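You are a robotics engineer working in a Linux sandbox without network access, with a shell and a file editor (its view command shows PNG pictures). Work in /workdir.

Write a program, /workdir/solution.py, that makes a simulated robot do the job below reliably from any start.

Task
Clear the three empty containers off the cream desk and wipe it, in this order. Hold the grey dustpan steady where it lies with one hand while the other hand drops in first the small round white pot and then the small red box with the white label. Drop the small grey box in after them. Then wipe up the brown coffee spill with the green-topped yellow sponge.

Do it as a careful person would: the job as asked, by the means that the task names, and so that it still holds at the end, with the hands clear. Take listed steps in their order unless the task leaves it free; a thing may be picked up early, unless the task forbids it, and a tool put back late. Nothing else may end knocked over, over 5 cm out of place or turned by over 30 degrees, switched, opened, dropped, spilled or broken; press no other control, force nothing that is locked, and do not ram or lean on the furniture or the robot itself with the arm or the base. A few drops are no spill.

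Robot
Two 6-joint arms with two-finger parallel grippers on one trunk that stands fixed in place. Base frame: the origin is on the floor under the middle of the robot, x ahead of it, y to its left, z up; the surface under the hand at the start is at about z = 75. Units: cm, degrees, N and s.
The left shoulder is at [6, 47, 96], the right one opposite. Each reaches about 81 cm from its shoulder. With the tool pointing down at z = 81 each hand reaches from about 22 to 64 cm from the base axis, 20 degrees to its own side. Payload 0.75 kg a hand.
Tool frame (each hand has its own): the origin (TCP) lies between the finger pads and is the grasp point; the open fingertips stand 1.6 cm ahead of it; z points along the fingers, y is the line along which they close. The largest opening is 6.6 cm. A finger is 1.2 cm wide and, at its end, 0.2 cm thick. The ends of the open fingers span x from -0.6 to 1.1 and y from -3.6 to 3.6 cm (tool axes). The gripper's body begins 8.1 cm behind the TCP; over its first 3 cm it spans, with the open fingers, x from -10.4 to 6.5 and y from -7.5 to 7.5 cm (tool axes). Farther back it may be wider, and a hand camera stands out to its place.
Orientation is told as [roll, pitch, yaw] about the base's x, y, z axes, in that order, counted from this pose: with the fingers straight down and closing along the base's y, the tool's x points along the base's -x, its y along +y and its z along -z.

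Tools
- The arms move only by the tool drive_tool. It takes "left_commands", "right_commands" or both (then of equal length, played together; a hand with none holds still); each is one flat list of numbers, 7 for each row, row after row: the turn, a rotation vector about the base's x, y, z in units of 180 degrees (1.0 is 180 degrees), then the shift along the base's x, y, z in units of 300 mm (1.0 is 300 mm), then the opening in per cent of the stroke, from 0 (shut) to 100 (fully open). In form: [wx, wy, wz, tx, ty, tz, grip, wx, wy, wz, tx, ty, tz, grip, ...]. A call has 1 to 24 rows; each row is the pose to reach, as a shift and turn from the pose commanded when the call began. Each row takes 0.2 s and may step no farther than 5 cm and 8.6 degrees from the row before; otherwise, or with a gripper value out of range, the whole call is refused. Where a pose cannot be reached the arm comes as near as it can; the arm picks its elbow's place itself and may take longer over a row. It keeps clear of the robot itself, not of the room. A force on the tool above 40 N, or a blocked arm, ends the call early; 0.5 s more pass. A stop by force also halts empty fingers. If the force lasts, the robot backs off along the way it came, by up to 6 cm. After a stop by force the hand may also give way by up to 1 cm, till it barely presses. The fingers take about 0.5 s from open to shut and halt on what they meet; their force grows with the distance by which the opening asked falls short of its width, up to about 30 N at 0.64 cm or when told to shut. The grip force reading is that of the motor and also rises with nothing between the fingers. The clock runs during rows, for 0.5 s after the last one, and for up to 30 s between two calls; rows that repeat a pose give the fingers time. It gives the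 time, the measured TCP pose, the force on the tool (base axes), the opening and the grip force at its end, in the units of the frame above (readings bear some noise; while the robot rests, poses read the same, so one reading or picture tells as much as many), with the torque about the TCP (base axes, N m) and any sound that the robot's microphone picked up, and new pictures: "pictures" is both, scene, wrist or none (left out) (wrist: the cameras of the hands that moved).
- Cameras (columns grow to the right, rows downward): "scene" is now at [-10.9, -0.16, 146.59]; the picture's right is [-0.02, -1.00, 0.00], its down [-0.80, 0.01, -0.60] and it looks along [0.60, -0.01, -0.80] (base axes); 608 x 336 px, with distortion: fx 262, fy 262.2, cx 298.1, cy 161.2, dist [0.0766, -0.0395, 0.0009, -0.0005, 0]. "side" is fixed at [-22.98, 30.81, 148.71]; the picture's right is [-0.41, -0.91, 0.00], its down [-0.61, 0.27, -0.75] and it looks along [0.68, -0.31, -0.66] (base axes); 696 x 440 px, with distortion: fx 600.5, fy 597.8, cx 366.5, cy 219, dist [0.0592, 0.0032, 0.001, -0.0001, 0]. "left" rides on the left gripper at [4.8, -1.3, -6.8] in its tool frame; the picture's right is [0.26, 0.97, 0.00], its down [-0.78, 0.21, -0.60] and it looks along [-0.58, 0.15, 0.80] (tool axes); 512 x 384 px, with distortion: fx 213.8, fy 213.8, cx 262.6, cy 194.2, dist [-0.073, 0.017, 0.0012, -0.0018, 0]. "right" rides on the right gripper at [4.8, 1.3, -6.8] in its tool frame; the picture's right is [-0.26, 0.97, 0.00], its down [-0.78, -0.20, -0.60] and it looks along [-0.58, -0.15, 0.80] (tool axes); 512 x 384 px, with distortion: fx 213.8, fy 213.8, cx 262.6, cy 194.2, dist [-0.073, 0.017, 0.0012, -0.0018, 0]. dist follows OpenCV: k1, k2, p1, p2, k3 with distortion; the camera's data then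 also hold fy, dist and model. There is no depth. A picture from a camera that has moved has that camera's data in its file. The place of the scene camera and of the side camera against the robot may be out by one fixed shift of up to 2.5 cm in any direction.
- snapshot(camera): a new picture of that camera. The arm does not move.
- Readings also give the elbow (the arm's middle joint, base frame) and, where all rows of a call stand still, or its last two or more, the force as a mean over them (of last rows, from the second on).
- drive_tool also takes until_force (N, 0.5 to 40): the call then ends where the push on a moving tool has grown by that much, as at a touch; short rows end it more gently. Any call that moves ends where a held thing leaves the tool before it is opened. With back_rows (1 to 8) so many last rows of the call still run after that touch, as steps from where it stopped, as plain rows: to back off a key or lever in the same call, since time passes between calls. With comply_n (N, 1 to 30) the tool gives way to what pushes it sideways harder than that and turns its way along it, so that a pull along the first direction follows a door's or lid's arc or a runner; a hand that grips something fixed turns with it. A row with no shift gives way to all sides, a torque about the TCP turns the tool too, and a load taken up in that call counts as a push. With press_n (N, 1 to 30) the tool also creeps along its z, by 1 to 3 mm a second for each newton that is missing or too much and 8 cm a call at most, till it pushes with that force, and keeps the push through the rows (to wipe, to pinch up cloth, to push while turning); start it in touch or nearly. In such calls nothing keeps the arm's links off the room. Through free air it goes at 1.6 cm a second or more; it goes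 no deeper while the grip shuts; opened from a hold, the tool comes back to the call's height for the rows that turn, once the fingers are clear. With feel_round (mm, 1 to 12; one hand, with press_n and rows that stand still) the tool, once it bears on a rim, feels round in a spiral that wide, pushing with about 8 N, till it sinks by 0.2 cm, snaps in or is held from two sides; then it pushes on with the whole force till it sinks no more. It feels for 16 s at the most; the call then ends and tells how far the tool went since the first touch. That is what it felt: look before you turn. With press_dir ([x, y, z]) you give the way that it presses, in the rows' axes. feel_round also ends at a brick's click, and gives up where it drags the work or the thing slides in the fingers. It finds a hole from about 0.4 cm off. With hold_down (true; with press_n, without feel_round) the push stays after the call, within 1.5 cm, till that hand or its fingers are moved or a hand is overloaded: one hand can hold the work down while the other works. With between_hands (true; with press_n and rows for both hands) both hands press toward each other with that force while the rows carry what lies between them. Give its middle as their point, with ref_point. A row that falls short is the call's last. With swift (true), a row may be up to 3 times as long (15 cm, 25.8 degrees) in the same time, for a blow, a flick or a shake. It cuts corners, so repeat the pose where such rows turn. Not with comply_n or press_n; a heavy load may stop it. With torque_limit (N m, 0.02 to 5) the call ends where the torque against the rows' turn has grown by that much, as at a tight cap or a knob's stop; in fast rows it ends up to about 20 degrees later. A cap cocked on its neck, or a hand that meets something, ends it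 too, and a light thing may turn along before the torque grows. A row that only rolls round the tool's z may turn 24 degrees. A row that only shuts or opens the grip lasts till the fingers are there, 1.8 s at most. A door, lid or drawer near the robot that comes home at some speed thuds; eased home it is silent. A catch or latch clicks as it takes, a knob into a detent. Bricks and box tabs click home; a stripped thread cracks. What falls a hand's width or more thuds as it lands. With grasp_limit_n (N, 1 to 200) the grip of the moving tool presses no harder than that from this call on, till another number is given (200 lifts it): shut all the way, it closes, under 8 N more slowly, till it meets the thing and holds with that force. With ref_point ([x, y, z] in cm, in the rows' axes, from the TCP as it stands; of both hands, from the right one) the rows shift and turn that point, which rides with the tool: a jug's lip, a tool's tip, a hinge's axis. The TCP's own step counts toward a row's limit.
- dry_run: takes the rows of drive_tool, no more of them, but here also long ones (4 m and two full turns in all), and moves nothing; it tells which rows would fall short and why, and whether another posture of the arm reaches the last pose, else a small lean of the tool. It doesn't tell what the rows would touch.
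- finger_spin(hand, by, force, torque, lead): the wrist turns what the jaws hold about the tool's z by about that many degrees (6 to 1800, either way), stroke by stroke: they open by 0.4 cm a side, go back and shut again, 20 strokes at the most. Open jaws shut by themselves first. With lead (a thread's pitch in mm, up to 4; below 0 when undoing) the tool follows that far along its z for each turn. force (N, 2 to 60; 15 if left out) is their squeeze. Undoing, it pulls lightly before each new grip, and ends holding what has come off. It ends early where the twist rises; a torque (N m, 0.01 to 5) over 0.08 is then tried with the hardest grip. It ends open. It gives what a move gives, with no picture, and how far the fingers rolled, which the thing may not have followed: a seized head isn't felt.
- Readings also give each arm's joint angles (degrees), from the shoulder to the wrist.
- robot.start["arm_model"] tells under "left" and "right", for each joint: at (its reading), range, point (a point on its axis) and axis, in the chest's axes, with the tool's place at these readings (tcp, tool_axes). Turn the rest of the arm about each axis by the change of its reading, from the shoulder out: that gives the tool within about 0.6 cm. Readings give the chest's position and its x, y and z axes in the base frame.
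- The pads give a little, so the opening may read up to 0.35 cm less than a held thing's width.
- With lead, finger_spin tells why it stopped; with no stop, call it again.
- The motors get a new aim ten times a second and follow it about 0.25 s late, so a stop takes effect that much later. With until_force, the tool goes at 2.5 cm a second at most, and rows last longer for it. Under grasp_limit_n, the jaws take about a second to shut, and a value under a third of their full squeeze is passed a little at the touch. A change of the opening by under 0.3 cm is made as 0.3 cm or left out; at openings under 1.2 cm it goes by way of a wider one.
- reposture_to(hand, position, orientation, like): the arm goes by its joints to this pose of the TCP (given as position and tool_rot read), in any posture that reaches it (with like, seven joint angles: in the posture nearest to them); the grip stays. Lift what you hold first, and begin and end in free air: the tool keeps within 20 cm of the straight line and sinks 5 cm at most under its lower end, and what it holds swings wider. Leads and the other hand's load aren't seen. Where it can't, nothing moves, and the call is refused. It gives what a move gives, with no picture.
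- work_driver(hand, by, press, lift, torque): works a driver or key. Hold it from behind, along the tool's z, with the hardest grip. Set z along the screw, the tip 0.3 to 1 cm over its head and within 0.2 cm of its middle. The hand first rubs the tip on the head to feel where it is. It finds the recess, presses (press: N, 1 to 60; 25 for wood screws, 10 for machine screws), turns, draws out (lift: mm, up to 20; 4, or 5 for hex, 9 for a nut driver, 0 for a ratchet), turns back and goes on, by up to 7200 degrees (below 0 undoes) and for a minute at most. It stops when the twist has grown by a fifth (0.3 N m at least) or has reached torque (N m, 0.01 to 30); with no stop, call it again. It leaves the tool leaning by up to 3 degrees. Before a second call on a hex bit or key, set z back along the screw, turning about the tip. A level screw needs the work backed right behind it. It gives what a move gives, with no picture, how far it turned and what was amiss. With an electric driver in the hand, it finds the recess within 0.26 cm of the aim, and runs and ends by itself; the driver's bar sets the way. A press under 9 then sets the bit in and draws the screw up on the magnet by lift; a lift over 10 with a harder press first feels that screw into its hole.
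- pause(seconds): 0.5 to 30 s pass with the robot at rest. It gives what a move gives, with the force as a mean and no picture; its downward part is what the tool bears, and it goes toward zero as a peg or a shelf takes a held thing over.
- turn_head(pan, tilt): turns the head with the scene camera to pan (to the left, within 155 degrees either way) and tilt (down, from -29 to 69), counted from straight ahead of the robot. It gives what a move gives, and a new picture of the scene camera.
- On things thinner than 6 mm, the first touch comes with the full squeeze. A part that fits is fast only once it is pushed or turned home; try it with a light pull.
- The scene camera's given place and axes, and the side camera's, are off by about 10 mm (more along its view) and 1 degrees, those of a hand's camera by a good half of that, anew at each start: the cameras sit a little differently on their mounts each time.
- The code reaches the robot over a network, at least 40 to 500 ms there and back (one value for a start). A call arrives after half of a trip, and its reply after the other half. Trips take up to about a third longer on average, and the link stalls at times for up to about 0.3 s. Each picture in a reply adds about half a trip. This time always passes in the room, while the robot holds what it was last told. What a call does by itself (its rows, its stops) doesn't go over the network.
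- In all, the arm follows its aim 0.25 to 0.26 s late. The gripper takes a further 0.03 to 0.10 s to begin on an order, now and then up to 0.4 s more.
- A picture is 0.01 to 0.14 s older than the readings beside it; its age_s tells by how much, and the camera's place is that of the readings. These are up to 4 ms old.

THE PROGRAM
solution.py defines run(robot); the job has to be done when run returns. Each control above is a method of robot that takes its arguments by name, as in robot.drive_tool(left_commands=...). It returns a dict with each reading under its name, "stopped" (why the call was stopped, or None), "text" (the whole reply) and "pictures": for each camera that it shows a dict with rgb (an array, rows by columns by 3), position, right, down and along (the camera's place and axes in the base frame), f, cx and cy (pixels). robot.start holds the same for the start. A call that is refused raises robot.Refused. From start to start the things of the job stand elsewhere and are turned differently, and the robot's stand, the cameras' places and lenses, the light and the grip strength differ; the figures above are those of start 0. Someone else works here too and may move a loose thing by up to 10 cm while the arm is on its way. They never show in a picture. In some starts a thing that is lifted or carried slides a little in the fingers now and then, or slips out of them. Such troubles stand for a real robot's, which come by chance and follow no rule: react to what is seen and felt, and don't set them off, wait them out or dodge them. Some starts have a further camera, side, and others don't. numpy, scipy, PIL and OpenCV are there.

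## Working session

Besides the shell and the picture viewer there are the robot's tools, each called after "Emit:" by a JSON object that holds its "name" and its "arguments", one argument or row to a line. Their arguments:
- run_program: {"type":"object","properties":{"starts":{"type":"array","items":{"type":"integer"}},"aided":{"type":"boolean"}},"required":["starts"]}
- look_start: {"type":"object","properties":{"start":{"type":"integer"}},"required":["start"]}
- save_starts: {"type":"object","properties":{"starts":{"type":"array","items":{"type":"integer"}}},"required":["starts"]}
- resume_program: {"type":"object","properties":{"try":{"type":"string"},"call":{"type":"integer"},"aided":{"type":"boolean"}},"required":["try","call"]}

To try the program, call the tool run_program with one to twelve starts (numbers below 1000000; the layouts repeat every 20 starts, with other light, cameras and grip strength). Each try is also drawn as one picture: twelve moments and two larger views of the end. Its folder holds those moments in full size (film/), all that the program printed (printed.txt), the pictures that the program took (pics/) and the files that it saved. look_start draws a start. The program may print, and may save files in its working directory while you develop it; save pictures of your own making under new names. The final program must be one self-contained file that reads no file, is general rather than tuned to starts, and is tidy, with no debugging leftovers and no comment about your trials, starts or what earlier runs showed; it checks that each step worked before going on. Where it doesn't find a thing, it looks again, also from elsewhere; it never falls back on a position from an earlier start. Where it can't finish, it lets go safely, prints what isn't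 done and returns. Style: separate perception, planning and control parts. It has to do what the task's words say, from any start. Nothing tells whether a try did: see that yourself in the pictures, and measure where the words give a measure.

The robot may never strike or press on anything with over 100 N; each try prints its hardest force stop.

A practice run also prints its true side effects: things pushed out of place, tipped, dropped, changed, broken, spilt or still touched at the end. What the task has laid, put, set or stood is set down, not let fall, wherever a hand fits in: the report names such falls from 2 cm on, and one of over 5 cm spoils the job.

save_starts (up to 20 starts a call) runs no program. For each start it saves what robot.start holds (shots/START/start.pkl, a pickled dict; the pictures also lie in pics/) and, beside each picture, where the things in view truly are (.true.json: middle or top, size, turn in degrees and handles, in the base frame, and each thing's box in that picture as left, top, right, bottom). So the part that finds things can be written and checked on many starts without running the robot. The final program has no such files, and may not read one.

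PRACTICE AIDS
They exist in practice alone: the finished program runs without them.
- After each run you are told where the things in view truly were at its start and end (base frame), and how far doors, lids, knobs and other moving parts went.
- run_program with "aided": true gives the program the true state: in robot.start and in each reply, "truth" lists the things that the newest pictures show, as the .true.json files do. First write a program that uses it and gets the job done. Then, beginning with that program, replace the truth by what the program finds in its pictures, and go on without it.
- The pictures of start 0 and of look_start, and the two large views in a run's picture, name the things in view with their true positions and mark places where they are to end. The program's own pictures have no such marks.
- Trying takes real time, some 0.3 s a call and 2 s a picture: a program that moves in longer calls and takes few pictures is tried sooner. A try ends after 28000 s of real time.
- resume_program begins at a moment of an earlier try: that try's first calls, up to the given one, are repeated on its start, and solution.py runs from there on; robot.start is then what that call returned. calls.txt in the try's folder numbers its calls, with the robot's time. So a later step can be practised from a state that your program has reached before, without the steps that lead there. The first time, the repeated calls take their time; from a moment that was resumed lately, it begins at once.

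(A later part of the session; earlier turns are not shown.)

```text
truly, at the start (base frame, cm): dustpan middle [39.7, -15.9, 78.2], turned -12.0 degrees; tablet pot middle [42.5, 8.6, 77.5], turned -20.0 degrees; spare parts box middle [33.7, 5.5, 75.9], turned 23.0 degrees; washer box middle [61.7, 4.3, 76.0], turned -164.0 degrees; sponge middle [50.6, 20.5, 76.6]; alcohol spray bottle trigger middle [39.7, 30.5, 94.5], turned to -0.0 degrees (shut 0.0, open 20.0); alcohol spray bottle middle [40.2, 33.5, 87.0], turned 80.0 degrees; degasser power switch middle [35.0, 44.9, 104.9], turned to -7.0 degrees (shut -7.0, open 7.0); short stack detector power switch middle [35.0, 44.0, 91.8], turned to -7.0 degrees (shut -7.0, open 7.0); short stack detector zero key middle [35.3, 48.0, 93.6], slid to -0.0 (shut 0.0, open 0.3); short stack detector lamp key middle [35.3, 48.0, 91.4], slid to -0.0 (shut 0.0, open 0.3); short stack pump power switch middle [35.0, 44.0, 78.2], turned to -7.0 degrees (shut -7.0, open 7.0); short stack pump test key middle [35.3, 48.0, 80.0], slid to -0.0 (shut 0.0, open 0.3); short stack pump run key middle [35.3, 48.0, 77.8], slid to -0.0 (shut 0.0, open 0.3); printer power switch middle [66.1, -0.5, 119.8], turned to 7.0 degrees (shut -7.0, open 7.0); spare leak tray middle [59.1, 53.0, 110.9], turned -129.0 degrees
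truly, at the end (base frame, cm): dustpan middle [39.8, -15.7, 78.2], turned -12.0 degrees; tablet pot middle [43.2, -8.3, 77.9], turned -5.0 degrees; spare parts box middle [47.0, -12.2, 76.3], turned -47.0 degrees; washer box middle [42.1, -15.3, 76.4], turned 141.0 degrees; sponge middle [51.4, 20.5, 76.6]; degasser power switch middle [35.0, 44.9, 104.9], turned to -7.0 degrees (shut -7.0, open 7.0); alcohol spray bottle trigger middle [39.7, 30.5, 94.5], turned to -0.0 degrees (shut 0.0, open 20.0); short stack detector power switch middle [35.0, 44.0, 91.8], turned to -7.0 degrees (shut -7.0, open 7.0); alcohol spray bottle middle [40.2, 33.5, 87.0], turned 80.0 degrees; short stack detector door middle [36.0, 63.3, 95.1], turned to 0.0 degrees (shut 0.0, open 115.0); short stack pump power switch middle [35.0, 44.0, 78.2], turned to -7.0 degrees (shut -7.0, open 7.0)
truly, parts that move: alcohol spray bottle trigger turns from 0 (shut) to 20 (open) degrees: -0 at the start, -0 to -0 on the way, -0 at the end; degasser power switch turns from -7 (shut) to 7 (open) degrees: -7 at the start, -7 to -7 on the way, -7 at the end; short stack detector power switch turns from -7 (shut) to 7 (open) degrees: -7 at the start, -7 to -7 on the way, -7 at the end; short stack detector zero key slides from 0 (shut) to 3 (open) mm: -0 at the start, -0 to -0 on the way, -0 at the end; short stack detector lamp key slides from 0 (shut) to 3 (open) mm: -0 at the start, -0 to -0 on the way, -0 at the end; short stack pump power switch turns from -7 (shut) to 7 (open) degrees: -7 at the start, -7 to -7 on the way, -7 at the end; short stack pump test key slides from 0 (shut) to 3 (open) mm: -0 at the start, -0 to -0 on the way, -0 at the end; short stack pump run key slides from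 0 (shut) to 3 (open) mm: -0 at the start, -0 to -0 on the way, -0 at the end
Setback: the grey box is not held.
Done.

start 301: the program ran to its end; ended at 251 s after 150 calls; force stops 0; side effects: none; picture: runs/030_start301/film.png
truly, at the start (base frame, cm): dustpan middle [33.8, -19.6, 78.2], turned 47.0 degrees; tablet pot middle [58.3, 11.1, 77.5], turned 70.0 degrees; spare parts box middle [33.2, 10.7, 75.9], turned -99.0 degrees; washer box middle [65.7, 13.7, 76.0], turned -36.0 degrees; sponge middle [55.0, 20.4, 76.6]; alcohol spray bottle trigger middle [44.7, 35.5, 94.5], turned to -0.0 degrees (shut 0.0, open 20.0); degasser power switch middle [40.0, 49.9, 104.9], turned to -7.0 degrees (shut -7.0, open 7.0); short stack detector power switch middle [40.0, 49.0, 91.8], turned to -7.0 degrees (shut -7.0, open 7.0); alcohol spray bottle middle [45.2, 38.5, 87.0], turned 80.0 degrees; short stack detector zero key middle [40.3, 53.0, 93.6], slid to -0.0 (shut 0.0, open 0.3); short stack detector lamp key middle [40.3, 53.0, 91.4], slid to -0.0 (shut 0.0, open 0.3); short stack pump power switch middle [40.0, 49.0, 78.2], turned to -7.0 degrees (shut -7.0, open 7.0); short stack pump test key middle [40.3, 53.0, 80.0], slid to -0.0 (shut 0.0, open 0.3); short stack pump run key middle [40.3, 53.0, 77.8], slid to -0.0 (shut 0.0, open 0.3); spare leak tray middle [64.1, 58.0, 110.9], turned -129.0 degrees; short stack detector door middle [41.0, 68.3, 95.1], turned to 0.0 degrees (shut 0.0, open 115.0)
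truly, at the end (base frame, cm): dustpan middle [33.1, -19.3, 78.2], turned 49.0 degrees; tablet pot middle [32.7, -10.2, 77.9], turned 57.0 degrees; spare parts box middle [41.0, -13.9, 76.3], turned -67.0 degrees; washer box middle [32.8, -14.6, 76.4], turned -71.0 degrees; sponge middle [55.4, 19.7, 76.6]; alcohol spray bottle trigger middle [44.7, 35.5, 94.5], turned to -0.0 degrees (shut 0.0, open 20.0); short stack detector power switch middle [40.0, 49.0, 91.8], turned to -7.0 degrees (shut -7.0, open 7.0); alcohol spray bottle middle [45.2, 38.5, 87.0], turned 80.0 degrees
truly, parts that move: alcohol spray bottle trigger turns from 0 (shut) to 20 (open) degrees: -0 at the start, -0 to -0 on the way, -0 at the end; degasser power switch turns from -7 (shut) to 7 (open) degrees: -7 at the start, -7 to -7 on the way, -7 at the end; short stack detector power switch turns from -7 (shut) to 7 (open) degrees: -7 at the start, -7 to -7 on the way, -7 at the end; short stack detector zero key slides from 0 (shut) to 3 (open) mm: -0 at the start, -0 to -0 on the way, -0 at the end; short stack detector lamp key slides from 0 (shut) to 3 (open) mm: -0 at the start, -0 to -0 on the way, -0 at the end; short stack pump power switch turns from -7 (shut) to 7 (open) degrees: -7 at the start, -7 to -7 on the way, -7 at the end; short stack pump test key slides from 0 (shut) to 3 (open) mm: -0 at the start, -0 to -0 on the way, -0 at the end; short stack pump run key slides from 0 (shut) to 3 (open) mm: -0 at the start, -0 to -0 on the way, -0 at the end
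Done.

start 307: the program ran to its end; ended at 246 s after 153 calls; force stops 0; side effects: none; picture: runs/030_start307/film.png
truly, at the start (base frame, cm): dustpan middle [39.8, -16.0, 78.2], turned -8.0 degrees; tablet pot middle [45.6, 7.5, 77.5], turned 93.0 degrees; spare parts box middle [34.1, 3.6, 75.9], turned -112.0 degrees; washer box middle [51.9, 6.0, 76.0], turned 171.0 degrees; sponge middle [49.9, 21.1, 76.6]; alcohol spray bottle trigger middle [34.7, 30.5, 94.5], turned to -0.0 degrees (shut 0.0, open 20.0); alcohol spray bottle middle [35.2, 33.5, 87.0], turned 80.0 degrees; degasser power switch middle [30.0, 44.9, 104.9], turned to -7.0 degrees (shut -7.0, open 7.0); short stack detector power switch middle [30.0, 44.0, 91.8], turned to -7.0 degrees (shut -7.0, open 7.0); printer power switch middle [61.1, -0.5, 119.8], turned to 7.0 degrees (shut -7.0, open 7.0); short stack pump power switch middle [30.0, 44.0, 78.2], turned to -7.0 degrees (shut -7.0, open 7.0); short stack pump test key middle [30.3, 48.0, 80.0], slid to -0.0 (shut 0.0, open 0.3); spare parts box middle [70.0, -9.5, 118.5], turned -90.0 degrees; short stack pump run key middle [30.3, 48.0, 77.8], slid to -0.0 (shut 0.0, open 0.3); printer paper tray middle [70.3, 11.5, 117.4], slid to 0.0 (shut 0.0, open 17.0); spare leak tray middle [54.1, 53.0, 110.9], turned -129.0 degrees
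truly, at the end (base frame, cm): dustpan middle [39.7, -16.0, 78.2], turned -8.0 degrees; tablet pot middle [48.3, -9.0, 77.9], turned 38.0 degrees; spare parts box middle [42.6, -10.2, 76.3], turned -62.0 degrees; washer box middle [47.2, -18.1, 76.4], turned 165.0 degrees; sponge middle [50.6, 20.5, 76.6]; alcohol spray bottle trigger middle [34.7, 30.5, 94.5], turned to -0.0 degrees (shut 0.0, open 20.0); short stack detector power switch middle [30.0, 44.0, 91.8], turned to -7.0 degrees (shut -7.0, open 7.0); alcohol spray bottle middle [35.2, 33.5, 87.0], turned 80.0 degrees; computer power key middle [45.9, -49.5, 85.0], slid to -0.0 (shut 0.0, open 0.3); short stack detector door middle [31.0, 63.3, 95.1], turned to 0.0 degrees (shut 0.0, open 115.0); short stack pump test key middle [30.3, 48.0, 80.0], slid to -0.0 (shut 0.0, open 0.3); short stack pump power switch middle [30.0, 44.0, 78.2], turned to -7.0 degrees (shut -7.0, open 7.0); spare leak tray middle [54.1, 53.0, 110.9], turned -129.0 degrees
truly, parts that move: alcohol spray bottle trigger turns from 0 (shut) to 20 (open) degrees: -0 at the start, -0 to -0 on the way, -0 at the end; degasser power switch turns from -7 (shut) to 7 (open) degrees: -7 at the start, -7 to -7 on the way, -7 at the end; short stack detector power switch turns from -7 (shut) to 7 (open) degrees: -7 at the start, -7 to -7 on the way, -7 at the end; printer power switch turns from -7 (shut) to 7 (open) degrees: 7 at the start, 7 to 7 on the way, 7 at the end; short stack pump power switch turns from -7 (shut) to 7 (open) degrees: -7 at the start, -7 to -7 on the way, -7 at the end; short stack pump test key slides from 0 (shut) to 3 (open) mm: -0 at the start, -0 to -0 on the way, -0 at the end; short stack pump run key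 slides from 0 (shut) to 3 (open) mm: -0 at the start, -0 to -0 on the way, -0 at the end; printer paper tray slides from 0 (shut) to 170 (open) mm: 0 at the start, 0 to 0 on the way, 0 at the end
Done.

start 308: the program ran to its end; ended at 338 s after 171 calls; force stops 0; side effects: none; picture: runs/030_start308/film.png
truly, at the start (base frame, cm): dustpan middle [38.4, -21.5, 78.2], turned -86.0 degrees; tablet pot middle [45.5, 3.7, 77.5], turned -131.0 degrees; spare parts box middle [27.2, 2.3, 75.9], turned -138.0 degrees; washer box middle [59.9, -4.1, 76.0], turned 87.0 degrees; sponge middle [47.4, 14.1, 76.6]; alcohol spray bottle trigger middle [34.7, 25.5, 94.5], turned to -0.0 degrees (shut 0.0, open 20.0); alcohol spray bottle middle [35.2, 28.5, 87.0], turned 80.0 degrees; short stack detector power switch middle [30.0, 39.0, 91.8], turned to -7.0 degrees (shut -7.0, open 7.0); printer power switch middle [61.1, -5.5, 119.8], turned to 7.0 degrees (shut -7.0, open 7.0); short stack detector zero key middle [30.3, 43.0, 93.6], slid to -0.0 (shut 0.0, open 0.3); short stack detector lamp key middle [30.3, 43.0, 91.4], slid to -0.0 (shut 0.0, open 0.3); short stack pump power switch middle [30.0, 39.0, 78.2], turned to -7.0 degrees (shut -7.0, open 7.0); printer paper tray middle [70.3, 6.5, 117.4], slid to 0.0 (shut 0.0, open 17.0); short stack pump test key middle [30.3, 43.0, 80.0], slid to -0.0 (shut 0.0, open 0.3); paper pack middle [73.3, 6.5, 117.4], turned -90.0 degrees; short stack pump run key middle [30.3, 43.0, 77.8], slid to -0.0 (shut 0.0, open 0.3)
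truly, at the end (base frame, cm): dustpan middle [38.4, -21.5, 78.2], turned -86.0 degrees; tablet pot middle [47.5, -26.4, 77.9], turned -176.0 degrees; spare parts box middle [40.1, -29.3, 76.3], turned -136.0 degrees; washer box middle [36.5, -24.5, 76.4], turned 177.0 degrees; sponge middle [47.3, 13.5, 76.6]; degasser power switch middle [30.0, 39.9, 104.9], turned to -7.0 degrees (shut -7.0, open 7.0); short stack detector zero key middle [30.3, 43.0, 93.6], slid to -0.0 (shut 0.0, open 0.3); alcohol spray bottle trigger middle [34.7, 25.5, 94.5], turned to -0.0 degrees (shut 0.0, open 20.0); short stack detector power switch middle [30.0, 39.0, 91.8], turned to -7.0 degrees (shut -7.0, open 7.0); short stack detector lamp key middle [30.3, 43.0, 91.4], slid to -0.0 (shut 0.0, open 0.3); short stack detector door middle [31.0, 58.3, 95.1], turned to 0.0 degrees (shut 0.0, open 115.0); alcohol spray bottle middle [35.2, 28.5, 87.0], turned 80.0 degrees; short stack pump test key middle [30.3, 43.0, 80.0], slid to -0.0 (shut 0.0, open 0.3); spare leak tray middle [54.1, 48.0, 110.9], turned -129.0 degrees; short stack pump power switch middle [30.0, 39.0, 78.2], turned to -7.0 degrees (shut -7.0, open 7.0); short stack pump run key middle [30.3, 43.0, 77.8], slid to -0.0 (shut 0.0, open 0.3)
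truly, parts that move: alcohol spray bottle trigger turns from 0 (shut) to 20 (open) degrees: -0 at the start, -0 to -0 on the way, -0 at the end; short stack detector power switch turns from -7 (shut) to 7 (open) degrees: -7 at the start, -7 to -7 on the way, -7 at the end; printer power switch turns from -7 (shut) to 7 (open) degrees: 7 at the start, 7 to 7 on the way, 7 at the end; short stack detector zero key slides from 0 (shut) to 3 (open) mm: -0 at the start, -0 to -0 on the way, -0 at the end; short stack detector lamp key slides from 0 (shut) to 3 (open) mm: -0 at the start, -0 to -0 on the way, -0 at the end; short stack pump power switch turns from -7 (shut) to 7 (open) degrees: -7 at the start, -7 to -7 on the way, -7 at the end; printer paper tray slides from 0 (shut) to 170 (open) mm: 0 at the start, 0 to 0 on the way, 0 at the end; short stack pump test key slides from 0 (shut) to 3 (open) mm: -0 at the start, -0 to -0 on the way, -0 at the end
Done.

start 300: the program ran to its end; ended at 222 s after 149 calls; force stops 0; side effects: none; picture: runs/030_start300/film.png
truly, at the start (base frame, cm): dustpan middle [38.1, -11.5, 78.2], turned 22.0 degrees; tablet pot middle [52.7, 19.8, 77.5], turned 110.0 degrees; spare parts box middle [29.8, 15.0, 75.9], turned -107.0 degrees; washer box middle [59.7, 22.6, 76.0], turned -170.0 degrees; sponge middle [49.3, 28.0, 76.6]; alcohol spray bottle trigger middle [39.7, 40.5, 94.5], turned to -0.0 degrees (shut 0.0, open 20.0); degasser power switch middle [35.0, 54.9, 104.9], turned to -7.0 degrees (shut -7.0, open 7.0); alcohol spray bottle middle [40.2, 43.5, 87.0], turned 80.0 degrees; short stack detector power switch middle [35.0, 54.0, 91.8], turned to -7.0 degrees (shut -7.0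, open 7.0); short stack detector zero key middle [35.3, 58.0, 93.6], slid to -0.0 (shut 0.0, open 0.3); short stack detector lamp key middle [35.3, 58.0, 91.4], slid to -0.0 (shut 0.0, open 0.3); printer power switch middle [66.1, 9.5, 119.8], turned to 7.0 degrees (shut -7.0, open 7.0); short stack pump power switch middle [35.0, 54.0, 78.2], turned to -7.0 degrees (shut -7.0, open 7.0); printer paper tray middle [75.3, 21.5, 117.4], slid to 0.0 (shut 0.0, open 17.0); short stack pump test key middle [35.3, 58.0, 80.0], slid to -0.0 (shut 0.0, open 0.3); spare leak tray middle [59.1, 63.0, 110.9], turned -129.0 degrees
truly, at the end (base frame, cm): dustpan middle [38.1, -11.7, 78.2], turned 23.0 degrees; tablet pot middle [42.8, -1.8, 77.9], turned 111.0 degrees; spare parts box middle [38.9, -6.8, 76.3], turned -83.0 degrees; washer box middle [44.7, -12.7, 76.4], turned -153.0 degrees; sponge middle [50.2, 27.5, 76.6]; alcohol spray bottle trigger middle [39.7, 40.5, 94.5], turned to -0.0 degrees (shut 0.0, open 20.0); computer power key middle [50.9, -39.5, 85.0], slid to -0.0 (shut 0.0, open 0.3); alcohol spray bottle middle [40.2, 43.5, 87.0], turned 80.0 degrees
truly, parts that move: alcohol spray bottle trigger turns from 0 (shut) to 20 (open) degrees: -0 at the start, -0 to -0 on the way, -0 at the end; degasser power switch turns from -7 (shut) to 7 (open) degrees: -7 at the start, -7 to -7 on the way, -7 at the end; short stack detector power switch turns from -7 (shut) to 7 (open) degrees: -7 at the start, -7 to -7 on the way, -7 at the end; short stack detector zero key slides from 0 (shut) to 3 (open) mm: -0 at the start, -0 to -0 on the way, -0 at the end; short stack detector lamp key slides from 0 (shut) to 3 (open) mm: -0 at the start, -0 to -0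 on the way, -0 at the end; printer power switch turns from -7 (shut) to 7 (open) degrees: 7 at the start, 7 to 7 on the way, 7 at the end; short stack pump power switch turns from -7 (shut) to 7 (open) degrees: -7 at the start, -7 to -7 on the way, -7 at the end; printer paper tray slides from 0 (shut) to 170 (open) mm: 0 at the start, 0 to 0 on the way, 0 at the end
Done.

start 305: the program ran to its end; ended at 280 s after 154 calls; force stops 1, the hardest at 40 N; side effects: none; picture: runs/030_start305/film.png
truly, at the start (base frame, cm): dustpan middle [37.3, -16.6, 78.2], turned 169.0 degrees; tablet pot middle [41.1, 11.1, 77.5], turned -72.0 degrees; spare parts box middle [22.9, 8.1, 75.9], turned 103.0 degrees; washer box middle [52.4, 3.4, 76.0], turned -106.0 degrees; sponge middle [50.8, 12.9, 76.6]; alcohol spray bottle trigger middle [34.7, 30.5, 94.5], turned to -0.0 degrees (shut 0.0, open 20.0); degasser power switch middle [30.0, 44.9, 104.9], turned to -7.0 degrees (shut -7.0, open 7.0); alcohol spray bottle middle [35.2, 33.5, 87.0], turned 80.0 degrees; short stack detector power switch middle [30.0, 44.0, 91.8], turned to -7.0 degrees (shut -7.0, open 7.0); short stack detector zero key middle [30.3, 48.0, 93.6], slid to -0.0 (shut 0.0, open 0.3); short stack detector lamp key middle [30.3, 48.0, 91.4], slid to -0.0 (shut 0.0, open 0.3); short stack pump power switch middle [30.0, 44.0, 78.2], turned to -7.0 degrees (shut -7.0, open 7.0); spare leak tray middle [54.1, 53.0, 110.9], turned -129.0 degrees; short stack pump test key middle [30.3, 48.0, 80.0], slid to -0.0 (shut 0.0, open 0.3); printer power switch middle [61.1, -0.5, 119.8], turned to 7.0 degrees (shut -7.0, open 7.0); short stack pump run key middle [30.3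, 48.0, 77.8], slid to -0.0 (shut 0.0, open 0.3)
truly, at the end (base frame, cm): dustpan middle [37.1, -16.6, 78.2], turned 168.0 degrees; tablet pot middle [32.2, -8.1, 77.9], turned -97.0 degrees; spare parts box middle [30.9, -15.5, 76.3], turned 106.0 degrees; washer box middle [29.7, -22.9, 76.4], turned -93.0 degrees; sponge middle [51.2, 12.2, 76.6]; alcohol spray bottle trigger middle [34.7, 30.5, 94.5], turned to -0.0 degrees (shut 0.0, open 20.0); short stack detector power switch middle [30.0, 44.0, 91.8], turned to -7.0 degrees (shut -7.0, open 7.0); short stack detector lamp key middle [30.3, 48.0, 91.4], slid to -0.0 (shut 0.0, open 0.3); alcohol spray bottle middle [35.2, 33.5, 87.0], turned 80.0 degrees; computer power key middle [45.9, -49.5, 85.0], slid to -0.0 (shut 0.0, open 0.3); short stack detector door middle [31.0, 63.3, 95.1], turned to 0.0 degrees (shut 0.0, open 115.0); short stack pump test key middle [30.3, 48.0, 80.0], slid to -0.0 (shut 0.0, open 0.3); short stack pump power switch middle [30.0, 44.0, 78.2], turned to -7.0 degrees (shut -7.0, open 7.0); spare leak tray middle [54.1, 53.0, 110.9], turned -129.0 degrees
truly, parts that move: alcohol spray bottle trigger turns from 0 (shut) to 20 (open) degrees: -0 at the start, -0 to -0 on the way, -0 at the end; degasser power switch turns from -7 (shut) to 7 (open) degrees: -7 at the start, -7 to -7 on the way, -7 at the end; short stack detector power switch turns from -7 (shut) to 7 (open) degrees: -7 at the start, -7 to -7 on the way, -7 at the end; short stack detector zero key slides from 0 (shut) to 3 (open) mm: -0 at the start, -0 to -0 on the way, -0 at the end; short stack detector lamp key slides from 0 (shut) to 3 (open) mm: -0 at the start, -0 to -0 on the way, -0 at the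 end; short stack pump power switch turns from -7 (shut) to 7 (open) degrees: -7 at the start, -7 to -7 on the way, -7 at the end; short stack pump test key slides from 0 (shut) to 3 (open) mm: -0 at the start, -0 to -0 on the way, -0 at the end; printer power switch turns from -7 (shut) to 7 (open) degrees: 7 at the start, 7 to 7 on the way, 7 at the end
Done.

start 316: the program ran to its end; ended at 249 s after 149 calls; force stops 0; side effects: none; picture: runs/030_start316/film.png
truly, at the start (base frame, cm): dustpan middle [41.5, -11.6, 78.2], turned 7.0 degrees; tablet pot middle [50.0, 12.9, 77.5], turned -137.0 degrees; spare parts box middle [32.0, 16.3, 75.9], turned 115.0 degrees; washer box middle [65.0, 14.9, 76.0], turned 152.0 degrees; sponge middle [51.7, 28.4, 76.6]; alcohol spray bottle trigger middle [39.7, 40.5, 94.5], turned to -0.0 degrees (shut 0.0, open 20.0); degasser power switch middle [35.0, 54.9, 104.9], turned to -7.0 degrees (shut -7.0, open 7.0); alcohol spray bottle middle [40.2, 43.5, 87.0], turned 80.0 degrees; short stack detector power switch middle [35.0, 54.0, 91.8], turned to -7.0 degrees (shut -7.0, open 7.0); short stack detector zero key middle [35.3, 58.0, 93.6], slid to -0.0 (shut 0.0, open 0.3); spare leak tray middle [59.1, 63.0, 110.9], turned -129.0 degrees; short stack pump power switch middle [35.0, 54.0, 78.2], turned to -7.0 degrees (shut -7.0, open 7.0); short stack pump test key middle [35.3, 58.0, 80.0], slid to -0.0 (shut 0.0, open 0.3); printer paper tray middle [75.3, 21.5, 117.4], slid to 0.0 (shut 0.0, open 17.0); printer power switch middle [66.1, 9.5, 119.8], turned to 7.0 degrees (shut -7.0, open 7.0); short stack detector door middle [36.1, 73.3, 95.1], turned to 0.0 degrees (shut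 0.0, open 115.0)
truly, at the end (base frame, cm): dustpan middle [41.4, -11.7, 78.2], turned 7.0 degrees; tablet pot middle [43.0, -3.1, 77.9], turned -161.0 degrees; spare parts box middle [43.2, -9.5, 76.3], turned 124.0 degrees; washer box middle [48.6, -4.0, 76.4], turned 135.0 degrees; sponge middle [52.6, 28.4, 76.6]; alcohol spray bottle trigger middle [39.7, 40.5, 94.5], turned to -0.0 degrees (shut 0.0, open 20.0); short stack detector power switch middle [35.0, 54.0, 91.8], turned to -7.0 degrees (shut -7.0, open 7.0); short stack detector zero key middle [35.3, 58.0, 93.6], slid to -0.0 (shut 0.0, open 0.3); computer power key middle [50.9, -39.5, 85.0], slid to -0.0 (shut 0.0, open 0.3); alcohol spray bottle middle [40.2, 43.5, 87.0], turned 80.0 degrees
truly, parts that move: alcohol spray bottle trigger turns from 0 (shut) to 20 (open) degrees: -0 at the start, -0 to -0 on the way, -0 at the end; degasser power switch turns from -7 (shut) to 7 (open) degrees: -7 at the start, -7 to -7 on the way, -7 at the end; short stack detector power switch turns from -7 (shut) to 7 (open) degrees: -7 at the start, -7 to -7 on the way, -7 at the end; short stack detector zero key slides from 0 (shut) to 3 (open) mm: -0 at the start, -0 to -0 on the way, -0 at the end; short stack pump power switch turns from -7 (shut) to 7 (open) degrees: -7 at the start, -7 to -7 on the way, -7 at the end; short stack pump test key slides from 0 (shut) to 3 (open) mm: -0 at the start, -0 to -0 on the way, -0 at the end; printer paper tray slides from 0 (shut) to 170 (open) mm: 0 at the start, 0 to 0 on the way, 0 at the end; printer power switch turns from -7 (shut) to 7 (open) degrees: 7 at the start, 7 to 7 on the way, 7 at the end
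Done.

start 303: the program ran to its end; ended at 262 s after 156 calls; force stops 0; side effects: none; picture: runs/030_start303/film.png
truly, at the start (base frame, cm): dustpan middle [37.2, -5.8, 78.2], turned 176.0 degrees; tablet pot middle [54.8, 12.4, 77.5], turned -176.0 degrees; spare parts box middle [28.1, 15.8, 75.9], turned -88.0 degrees; washer box middle [64.7, 20.6, 76.0], turned -169.0 degrees; sponge middle [54.0, 20.8, 76.6]; alcohol spray bottle trigger middle [39.7, 35.5, 94.5], turned to -0.0 degrees (shut 0.0, open 20.0); degasser power switch middle [35.0, 49.9, 104.9], turned to -7.0 degrees (shut -7.0, open 7.0); short stack detector power switch middle [35.0, 49.0, 91.8], turned to -7.0 degrees (shut -7.0, open 7.0); alcohol spray bottle middle [40.2, 38.5, 87.0], turned 80.0 degrees; short stack detector zero key middle [35.3, 53.0, 93.6], slid to -0.0 (shut 0.0, open 0.3); short stack detector lamp key middle [35.3, 53.0, 91.4], slid to -0.0 (shut 0.0, open 0.3); printer power switch middle [66.1, 4.5, 119.8], turned to 7.0 degrees (shut -7.0, open 7.0); short stack pump power switch middle [35.0, 49.0, 78.2], turned to -7.0 degrees (shut -7.0, open 7.0); short stack pump test key middle [35.3, 53.0, 80.0], slid to -0.0 (shut 0.0, open 0.3); spare leak tray middle [59.1, 58.0, 110.9], turned -129.0 degrees; short stack pump run key middle [35.3, 53.0, 77.8], slid to -0.0 (shut 0.0, open 0.3)
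truly, at the end (base frame, cm): dustpan middle [37.1, -5.6, 78.2], turned 176.0 degrees; tablet pot middle [32.9, 0.8, 77.9], turned 139.0 degrees; spare parts box middle [29.7, -5.2, 76.3], turned -99.0 degrees; washer box middle [32.8, -11.5, 76.4], turned 120.0 degrees; sponge middle [55.1, 20.3, 76.6]; degasser power switch middle [35.0, 49.9, 104.9], turned to -7.0 degrees (shut -7.0, open 7.0); alcohol spray bottle trigger middle [39.7, 35.5, 94.5], turned to -0.0 degrees (shut 0.0, open 20.0); short stack detector power switch middle [35.0, 49.0, 91.8], turned to -7.0 degrees (shut -7.0, open 7.0); short stack detector zero key middle [35.3, 53.0, 93.6], slid to -0.0 (shut 0.0, open 0.3); alcohol spray bottle middle [40.2, 38.5, 87.0], turned 80.0 degrees; computer power key middle [50.9, -44.5, 85.0], slid to -0.0 (shut 0.0, open 0.3); short stack pump power switch middle [35.0, 49.0, 78.2], turned to -7.0 degrees (shut -7.0, open 7.0); short stack detector door middle [36.1, 68.3, 95.1], turned to 0.0 degrees (shut 0.0, open 115.0)
truly, parts that move: alcohol spray bottle trigger turns from 0 (shut) to 20 (open) degrees: -0 at the start, -0 to -0 on the way, -0 at the end; degasser power switch turns from -7 (shut) to 7 (open) degrees: -7 at the start, -7 to -7 on the way, -7 at the end; short stack detector power switch turns from -7 (shut) to 7 (open) degrees: -7 at the start, -7 to -7 on the way, -7 at the end; short stack detector zero key slides from 0 (shut) to 3 (open) mm: -0 at the start, -0 to -0 on the way, -0 at the end; short stack detector lamp key slides from 0 (shut) to 3 (open) mm: -0 at the start, -0 to -0 on the way, -0 at the end; printer power switch turns from -7 (shut) to 7 (open) degrees: 7 at the start, 7 to 7 on the way, 7 at the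 end; short stack pump power switch turns from -7 (shut) to 7 (open) degrees: -7 at the start, -7 to -7 on the way, -7 at the end; short stack pump test key slides from 0 (shut) to 3 (open) mm: -0 at the start, -0 to -0 on the way, -0 at the end
Done.

start 315: the program ran to its end; ended at 231 s after 149 calls; force stops 0; side effects: none; picture: runs/030_start315/film.png
truly, at the start (base frame, cm): dustpan middle [43.6, -11.8, 78.2], turned 157.0 degrees; tablet pot middle [56.4, 13.4, 77.5], turned -120.0 degrees; spare parts box middle [33.2, 13.9, 75.9], turned -11.0 degrees; washer box middle [67.4, 19.1, 76.0], turned 149.0 degrees; sponge middle [59.0, 23.8, 76.6]; alcohol spray bottle trigger middle [44.7, 35.5, 94.5], turned to -0.0 degrees (shut 0.0, open 20.0); short stack detector power switch middle [40.0, 49.0, 91.8], turned to -7.0 degrees (shut -7.0, open 7.0); alcohol spray bottle middle [45.2, 38.5, 87.0], turned 80.0 degrees; short stack detector zero key middle [40.3, 53.0, 93.6], slid to -0.0 (shut 0.0, open 0.3); short stack detector lamp key middle [40.3, 53.0, 91.4], slid to -0.0 (shut 0.0, open 0.3); short stack pump power switch middle [40.0, 49.0, 78.2], turned to -7.0 degrees (shut -7.0, open 7.0); short stack pump test key middle [40.3, 53.0, 80.0], slid to -0.0 (shut 0.0, open 0.3); printer power switch middle [71.1, 4.5, 119.8], turned to 7.0 degrees (shut -7.0, open 7.0); short stack pump run key middle [40.3, 53.0, 77.8], slid to -0.0 (shut 0.0, open 0.3); desk drawer middle [50.3, 0.5, 61.0], slid to 0.0 (shut 0.0, open 30.0)
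truly, at the end (base frame, cm): dustpan middle [43.7, -11.6, 78.2], turned 157.0 degrees; tablet pot middle [38.3, -3.7, 77.9], turned -102.0 degrees; spare parts box middle [34.9, -13.8, 76.3], turned -58.0 degrees; washer box middle [41.4, -6.5, 76.4], turned 137.0 degrees; sponge middle [59.4, 24.1, 76.6]; alcohol spray bottle trigger middle [44.7, 35.5, 94.5], turned to -0.0 degrees (shut 0.0, open 20.0); short stack detector power switch middle [40.0, 49.0, 91.8], turned to -7.0 degrees (shut -7.0, open 7.0); short stack detector zero key middle [40.3, 53.0, 93.6], slid to -0.0 (shut 0.0, open 0.3); short stack detector lamp key middle [40.3, 53.0, 91.4], slid to -0.0 (shut 0.0, open 0.3); alcohol spray bottle middle [45.2, 38.5, 87.0], turned 80.0 degrees
truly, parts that move: alcohol spray bottle trigger turns from 0 (shut) to 20 (open) degrees: -0 at the start, -0 to -0 on the way, -0 at the end; short stack detector power switch turns from -7 (shut) to 7 (open) degrees: -7 at the start, -7 to -7 on the way, -7 at the end; short stack detector zero key slides from 0 (shut) to 3 (open) mm: -0 at the start, -0 to -0 on the way, -0 at the end; short stack detector lamp key slides from 0 (shut) to 3 (open) mm: -0 at the start, -0 to -0 on the way, -0 at the end; short stack pump power switch turns from -7 (shut) to 7 (open) degrees: -7 at the start, -7 to -7 on the way, -7 at the end; short stack pump test key slides from 0 (shut) to 3 (open) mm: -0 at the start, -0 to -0 on the way, -0 at the end; printer power switch turns from -7 (shut) to 7 (open) degrees: 7 at the start, 7 to 7 on the way, 7 at the end; short stack pump run key slides from 0 (shut) to 3 (open) mm: -0 at the start, -0 to -0 on the way, -0 at the end
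Done.
```

```bash
cd /workdir && export OMP_NUM_THREADS=1 OPENBLAS_NUM_THREADS=1 && cat dev/resid.py && python dev/resid.py 30; cp view/a.png view/resid30.png; cat dev/ends.py
```

```text
"""python dev/resid.py RUNNO...: what is left of the spill in the last head picture"""
import sys; sys.path.insert(0,'/workdir/dev')
from rp import *
import json
tiles=[]
for no in sys.argv[1:]:
  for d in sorted(glob.glob(f'/workdir/runs/{int(no):03d}_*'),key=lambda d:int(d.split('start')[-1])):
    fs=sorted(glob.glob(d+'/pics/*scene.png'))
    if len(fs)<4: continue
    a,b=[cv2.imread(f).astype(np.float32) for f in (fs[1],fs[-1])]
    lg=np.log(cv2.GaussianBlur(a,(0,0),.7)+6); m=((lg[...,0]-lg[...,1]<-1.0)&(lg[...,2]-lg[...,1]>.45)&(a[...,2]>50)&(a[...,2]<190)).astype(np.uint8)
    m[:140]=0;m[235:]=0;m[:,:190]=0;m[:,300:]=0
    m=cv2.morphologyEx(m,cv2.MORPH_OPEN,np.ones((5,5),np.uint8)); n,l,st,c=cv2.connectedComponentsWithStats(m)
    if n<2: print(d,'no spill'); continue
    k=st[1:,4].argmax()+1; m=cv2.dilate((l==k).astype(np.uint8),np.ones((7,7),np.uint8))>0; cx,cy=c[k].round().astype(int)
    def amount(im,size):
        bl=cv2.GaussianBlur(im[...,0],(0,0),.7); bg=cv2.medianBlur(np.clip(bl,0,255).astype(np.uint8),size).astype(float)
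        e=1-bl/np.maximum(bg,1); return (e*(e>.05))[m].sum(),e[m].max()
    A,_=amount(a,41); B,pk=amount(b,21)
    print(os.path.basename(d),f'{100*B/A:.1f}% peak {pk:.2f}')
    t=np.hstack([cv2.resize(im[cy-13:cy+13,cx-17:cx+17],None,fx=3.6,fy=3.6,interpolation=cv2.INTER_CUBIC) for im in (a,b)]); t=np.clip(t,0,255).astype(np.uint8)
    cv2.putText(t,os.path.basename(d).replace('start','')+f' {100*B/A:.1f}%',(2,11),0,.4,(0,0,0),1); tiles.append(t)
sheet(tiles,6,'/workdir/view/a.png')
030_start300 0.0% peak 0.03
030_start301 0.0% peak 0.03
030_start303 0.0% peak 0.02
030_start305 0.0% peak 0.03
030_start306 0.0% peak 0.03
030_start307 0.0% peak 0.03
030_start308 0.0% peak 0.04
030_start313 0.0% peak 0.02
030_start314 0.0% peak 0.03
030_start315 0.0% peak 0.02
030_start316 0.0% peak 0.03
030_start317 0.0% peak 0.01
"""python dev/ends.py RUNNO: first and last head pictures of the desk"""
import sys; sys.path.insert(0,'/workdir/dev')
from rp import *
import json
ims=[]
for no in sys.argv[1:]:
  for d in sorted(glob.glob(f'/workdir/runs/{int(no):03d}_*'),key=lambda d:int(d.split('start')[-1])):
    fs=sorted(glob.glob(d+'/pics/*scene.png')); row=[]
    for f in (fs[1] if len(fs)>1 else fs[0],fs[-1]):
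        im=cv2.resize(cv2.imread(f)[115:215,195:385],None,fx=2,fy=2,interpolation=cv2.INTER_CUBIC); row.append(im)
    cv2.putText(row[0],os.path.basename(d),(2,14),0,.5,(0,255,255),1); ims.append(np.hstack(row))
sheet(ims,2,'/workdir/view/a.png')
```

```bash
cd /workdir && python - <<'E'
import cv2,glob,numpy as np,os
T=[]
for d in sorted(glob.glob('runs/030_*')):
    f=sorted(glob.glob(d+'/pics/*scene.png'))[-1]
    im=cv2.resize(cv2.imread(f)[115:235,205:425],None,fx=2.3,fy=2.3,interpolation=cv2.INTER_CUBIC)
    im=np.clip(255*(im/255.)**0.8,0,255).astype(np.uint8)
    cv2.putText(im,os.path.basename(d),(2,14),0,.5,(0,255,255),1); T.append(im)
cv2.imwrite('view/b.png',np.vstack([np.hstack(T[i:i+3]) for i in range(0,12,3)]))
E
```

```text
(no output)
```

View /workdir/view/b.png

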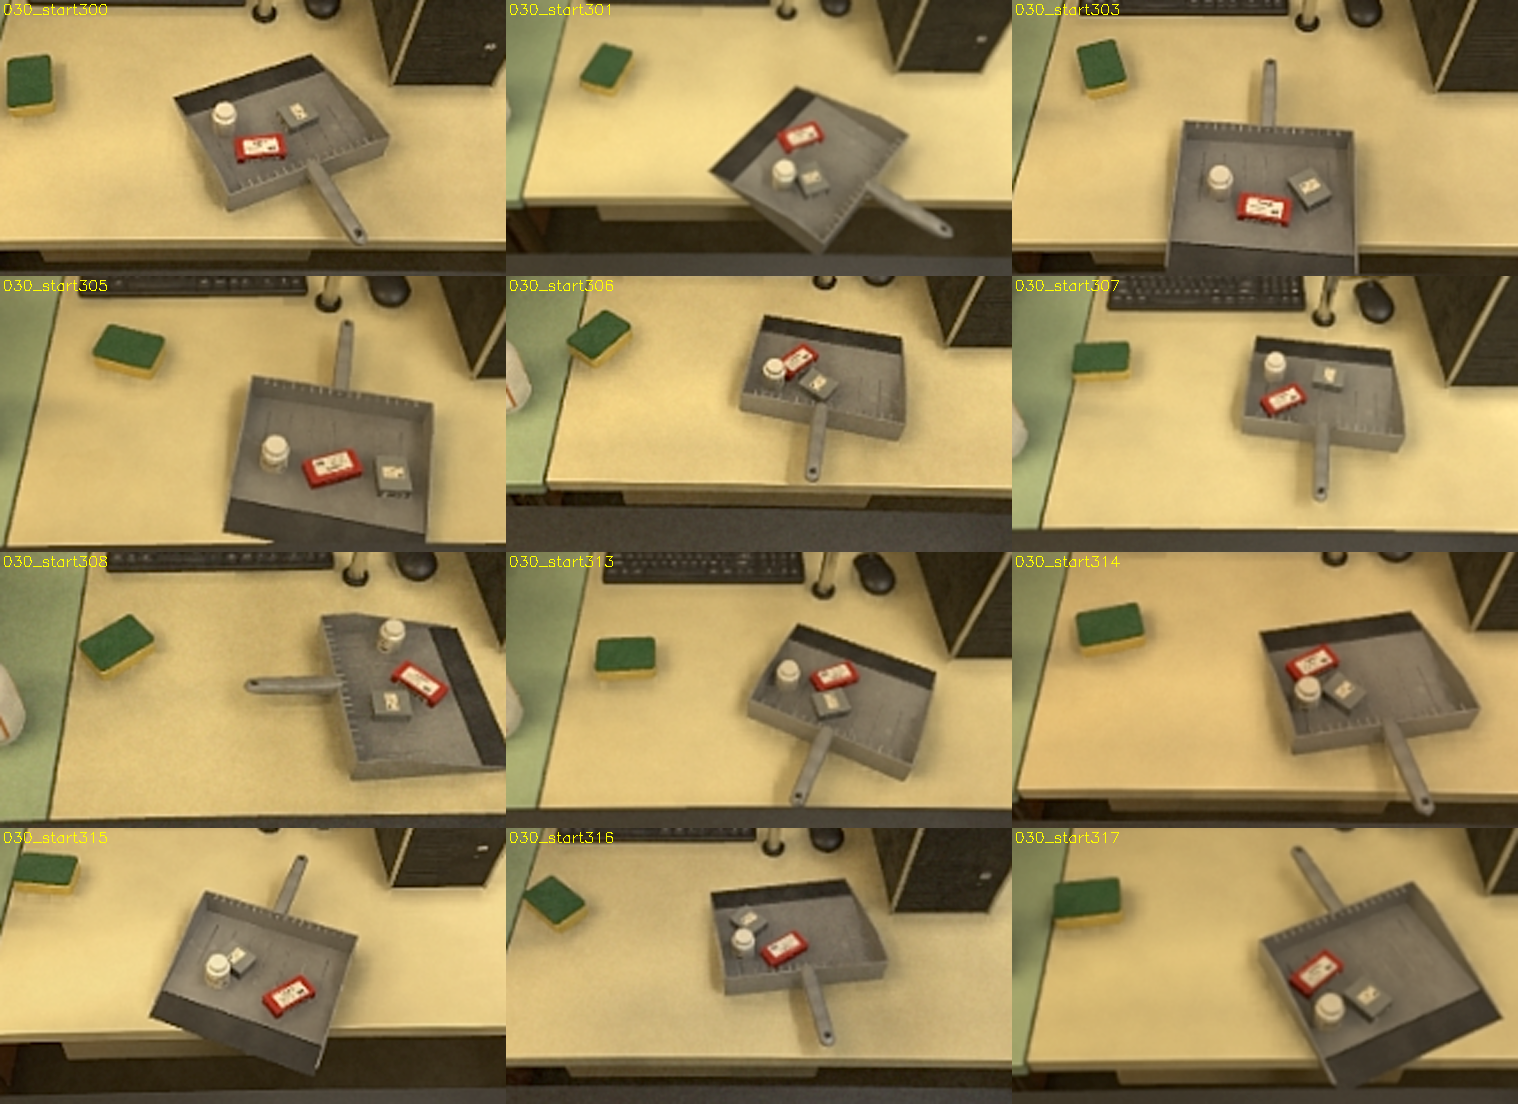

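View /workdir/view/resid30.png

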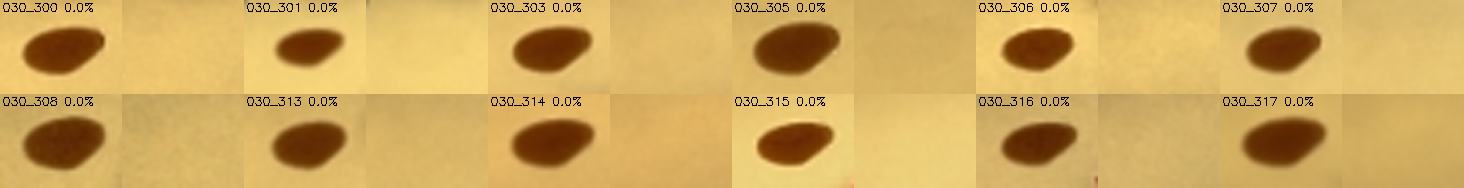

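```bash
cd /workdir && for s in 314 306 305; do echo == $s; cat runs/030_start$s/printed.txt | head; ls runs/030_start$s/pics | grep png | tr '\n' ' '; echo; done; sed -n 100,135p runs/030_start314/calls.txt | cut -c1-220; grep -n -i -E "stop|force|left the" runs/030_start30[56]/calls.txt runs/030_start314/calls.txt | cut -c1-300 | head -30
```

```text
== 314
Setback: the grey box is not held.
Done.
000_left.png 000_right.png 000_scene.png 000_side.png 006_scene.png 008_left.png 011_left.png 013_left.png 016_left.png 020_right.png 023_right.png 025_right.png 028_right.png 030_scene.png 031_scene.png 034_right.png 035_scene.png 040_right.png 041_scene.png 050_left.png 056_left.png 076_left.png 077_scene.png 079_left.png 085_left.png 105_left.png 111_scene.png 113_left.png 119_left.png 128_scene.png 129_scene.png 131_scene.png 133_left.png 135_left.png 138_left.png 140_left.png 146_left.png 155_scene.png 164_left.png 167_left.png 168_scene.png 170_left.png 175_left.png 202_scene.png 203_scene.png 
== 306
Setback: the grey box is not held.
Done.
000_left.png 000_right.png 000_scene.png 000_side.png 006_scene.png 008_left.png 011_left.png 013_left.png 016_left.png 020_right.png 022_right.png 024_right.png 027_right.png 029_scene.png 030_scene.png 033_right.png 034_scene.png 039_right.png 040_scene.png 049_left.png 055_left.png 075_left.png 076_scene.png 080_left.png 085_left.png 104_left.png 110_scene.png 112_left.png 118_left.png 129_scene.png 131_scene.png 132_scene.png 133_scene.png 135_left.png 137_left.png 140_left.png 142_left.png 148_left.png 158_scene.png 167_left.png 168_scene.png 170_left.png 175_left.png 202_scene.png 203_scene.png 
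== 305
Done.
000_left.png 000_right.png 000_scene.png 000_side.png 006_scene.png 008_left.png 011_left.png 014_left.png 016_left.png 020_right.png 023_right.png 025_right.png 028_right.png 031_scene.png 032_scene.png 035_right.png 036_scene.png 041_right.png 043_scene.png 052_left.png 058_left.png 078_left.png 079_scene.png 083_left.png 088_left.png 110_left.png 116_scene.png 120_right.png 125_right.png 134_scene.png 144_right.png 145_scene.png 148_left.png 154_left.png 181_scene.png 182_scene.png 
100 156.1 s snapshot
101 157.3 s drive_tool
102 158.1 s drive_tool
103 159.0 s drive_tool
104 160.1 s drive_tool
105 163.2 s drive_tool
106 165.8 s drive_tool
107 167.5 s drive_tool
108 167.6 s snapshot
109 168.5 s snapshot
110 173.3 s drive_tool
111 173.4 s snapshot
112 177.9 s drive_tool
113 178.0 s snapshot
114 179.8 s drive_tool
115 180.0 s snapshot
116 183.8 s drive_tool
117 184.0 s snapshot
118 190.8 s drive_tool
119 190.9 s snapshot
120 192.1 s drive_tool
121 193.0 s drive_tool
122 193.8 s drive_tool
123 194.7 s drive_tool
124 194.9 s snapshot
125 196.1 s drive_tool
126 197.0 s drive_tool
127 197.9 s drive_tool
128 198.7 s drive_tool
129 200.8 s drive_tool
130 203.2 s drive_tool
131 207.2 s drive_tool
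132 207.3 s snapshot
133 208.6 s drive_tool
134 209.4 s drive_tool
135 210.4 s drive_tool
```

```bash
cd /workdir && python - <<'E'
import cv2,glob,numpy as np,os
T=[]
for s,names in ((314,['111_scene','113_left','119_left','128_scene','131_scene','133_left','140_left','146_left']),(306,['110_scene','112_left','118_left','129_scene','133_scene','135_left','142_left','148_left'])):
    for n in names:
        im=cv2.imread(f'runs/030_start{s}/pics/{n}.png')
        if 'scene' in n: im=im[90:240,200:400]
        im=cv2.resize(im,(400,300),interpolation=cv2.INTER_CUBIC)
        cv2.putText(im,f'{s} {n}',(2,14),0,.5,(0,255,255),1); T.append(im)
cv2.imwrite('view/b.png',np.vstack([np.hstack(T[i:i+4]) for i in range(0,16,4)]))
E
sed -n 88,110p runs/030_start314/calls.txt | tr '\n' ';'; echo;  sed -n 88,112p runs/030_start306/calls.txt | tr '\n' ';'
```

```text
88 139.2 s snapshot;89 141.4 s drive_tool;90 143.3 s drive_tool;91 144.7 s drive_tool;92 147.4 s drive_tool;93 147.6 s snapshot;94 152.0 s drive_tool;95 152.2 s snapshot;96 153.3 s drive_tool;97 154.2 s drive_tool;98 155.1 s drive_tool;99 155.9 s drive_tool;100 156.1 s snapshot;101 157.3 s drive_tool;102 158.1 s drive_tool;103 159.0 s drive_tool;104 160.1 s drive_tool;105 163.2 s drive_tool;106 165.8 s drive_tool;107 167.5 s drive_tool;108 167.6 s snapshot;109 168.5 s snapshot;110 173.3 s drive_tool;
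88 138.0 s snapshot;89 140.5 s drive_tool;90 142.3 s drive_tool;91 143.7 s drive_tool;92 147.5 s drive_tool;93 147.5 s snapshot;94 151.8 s drive_tool;95 151.9 s snapshot;96 152.9 s drive_tool;97 153.7 s drive_tool;98 154.6 s drive_tool;99 155.3 s drive_tool;100 155.4 s snapshot;101 156.4 s drive_tool;102 157.2 s drive_tool;103 158.0 s drive_tool;104 159.0 s drive_tool;105 160.9 s drive_tool;106 162.7 s drive_tool;107 165.4 s drive_tool;108 166.8 s drive_tool;109 167.8 s drive_tool;110 167.8 s snapshot;111 173.7 s drive_tool;112 173.8 s snapshot;
```

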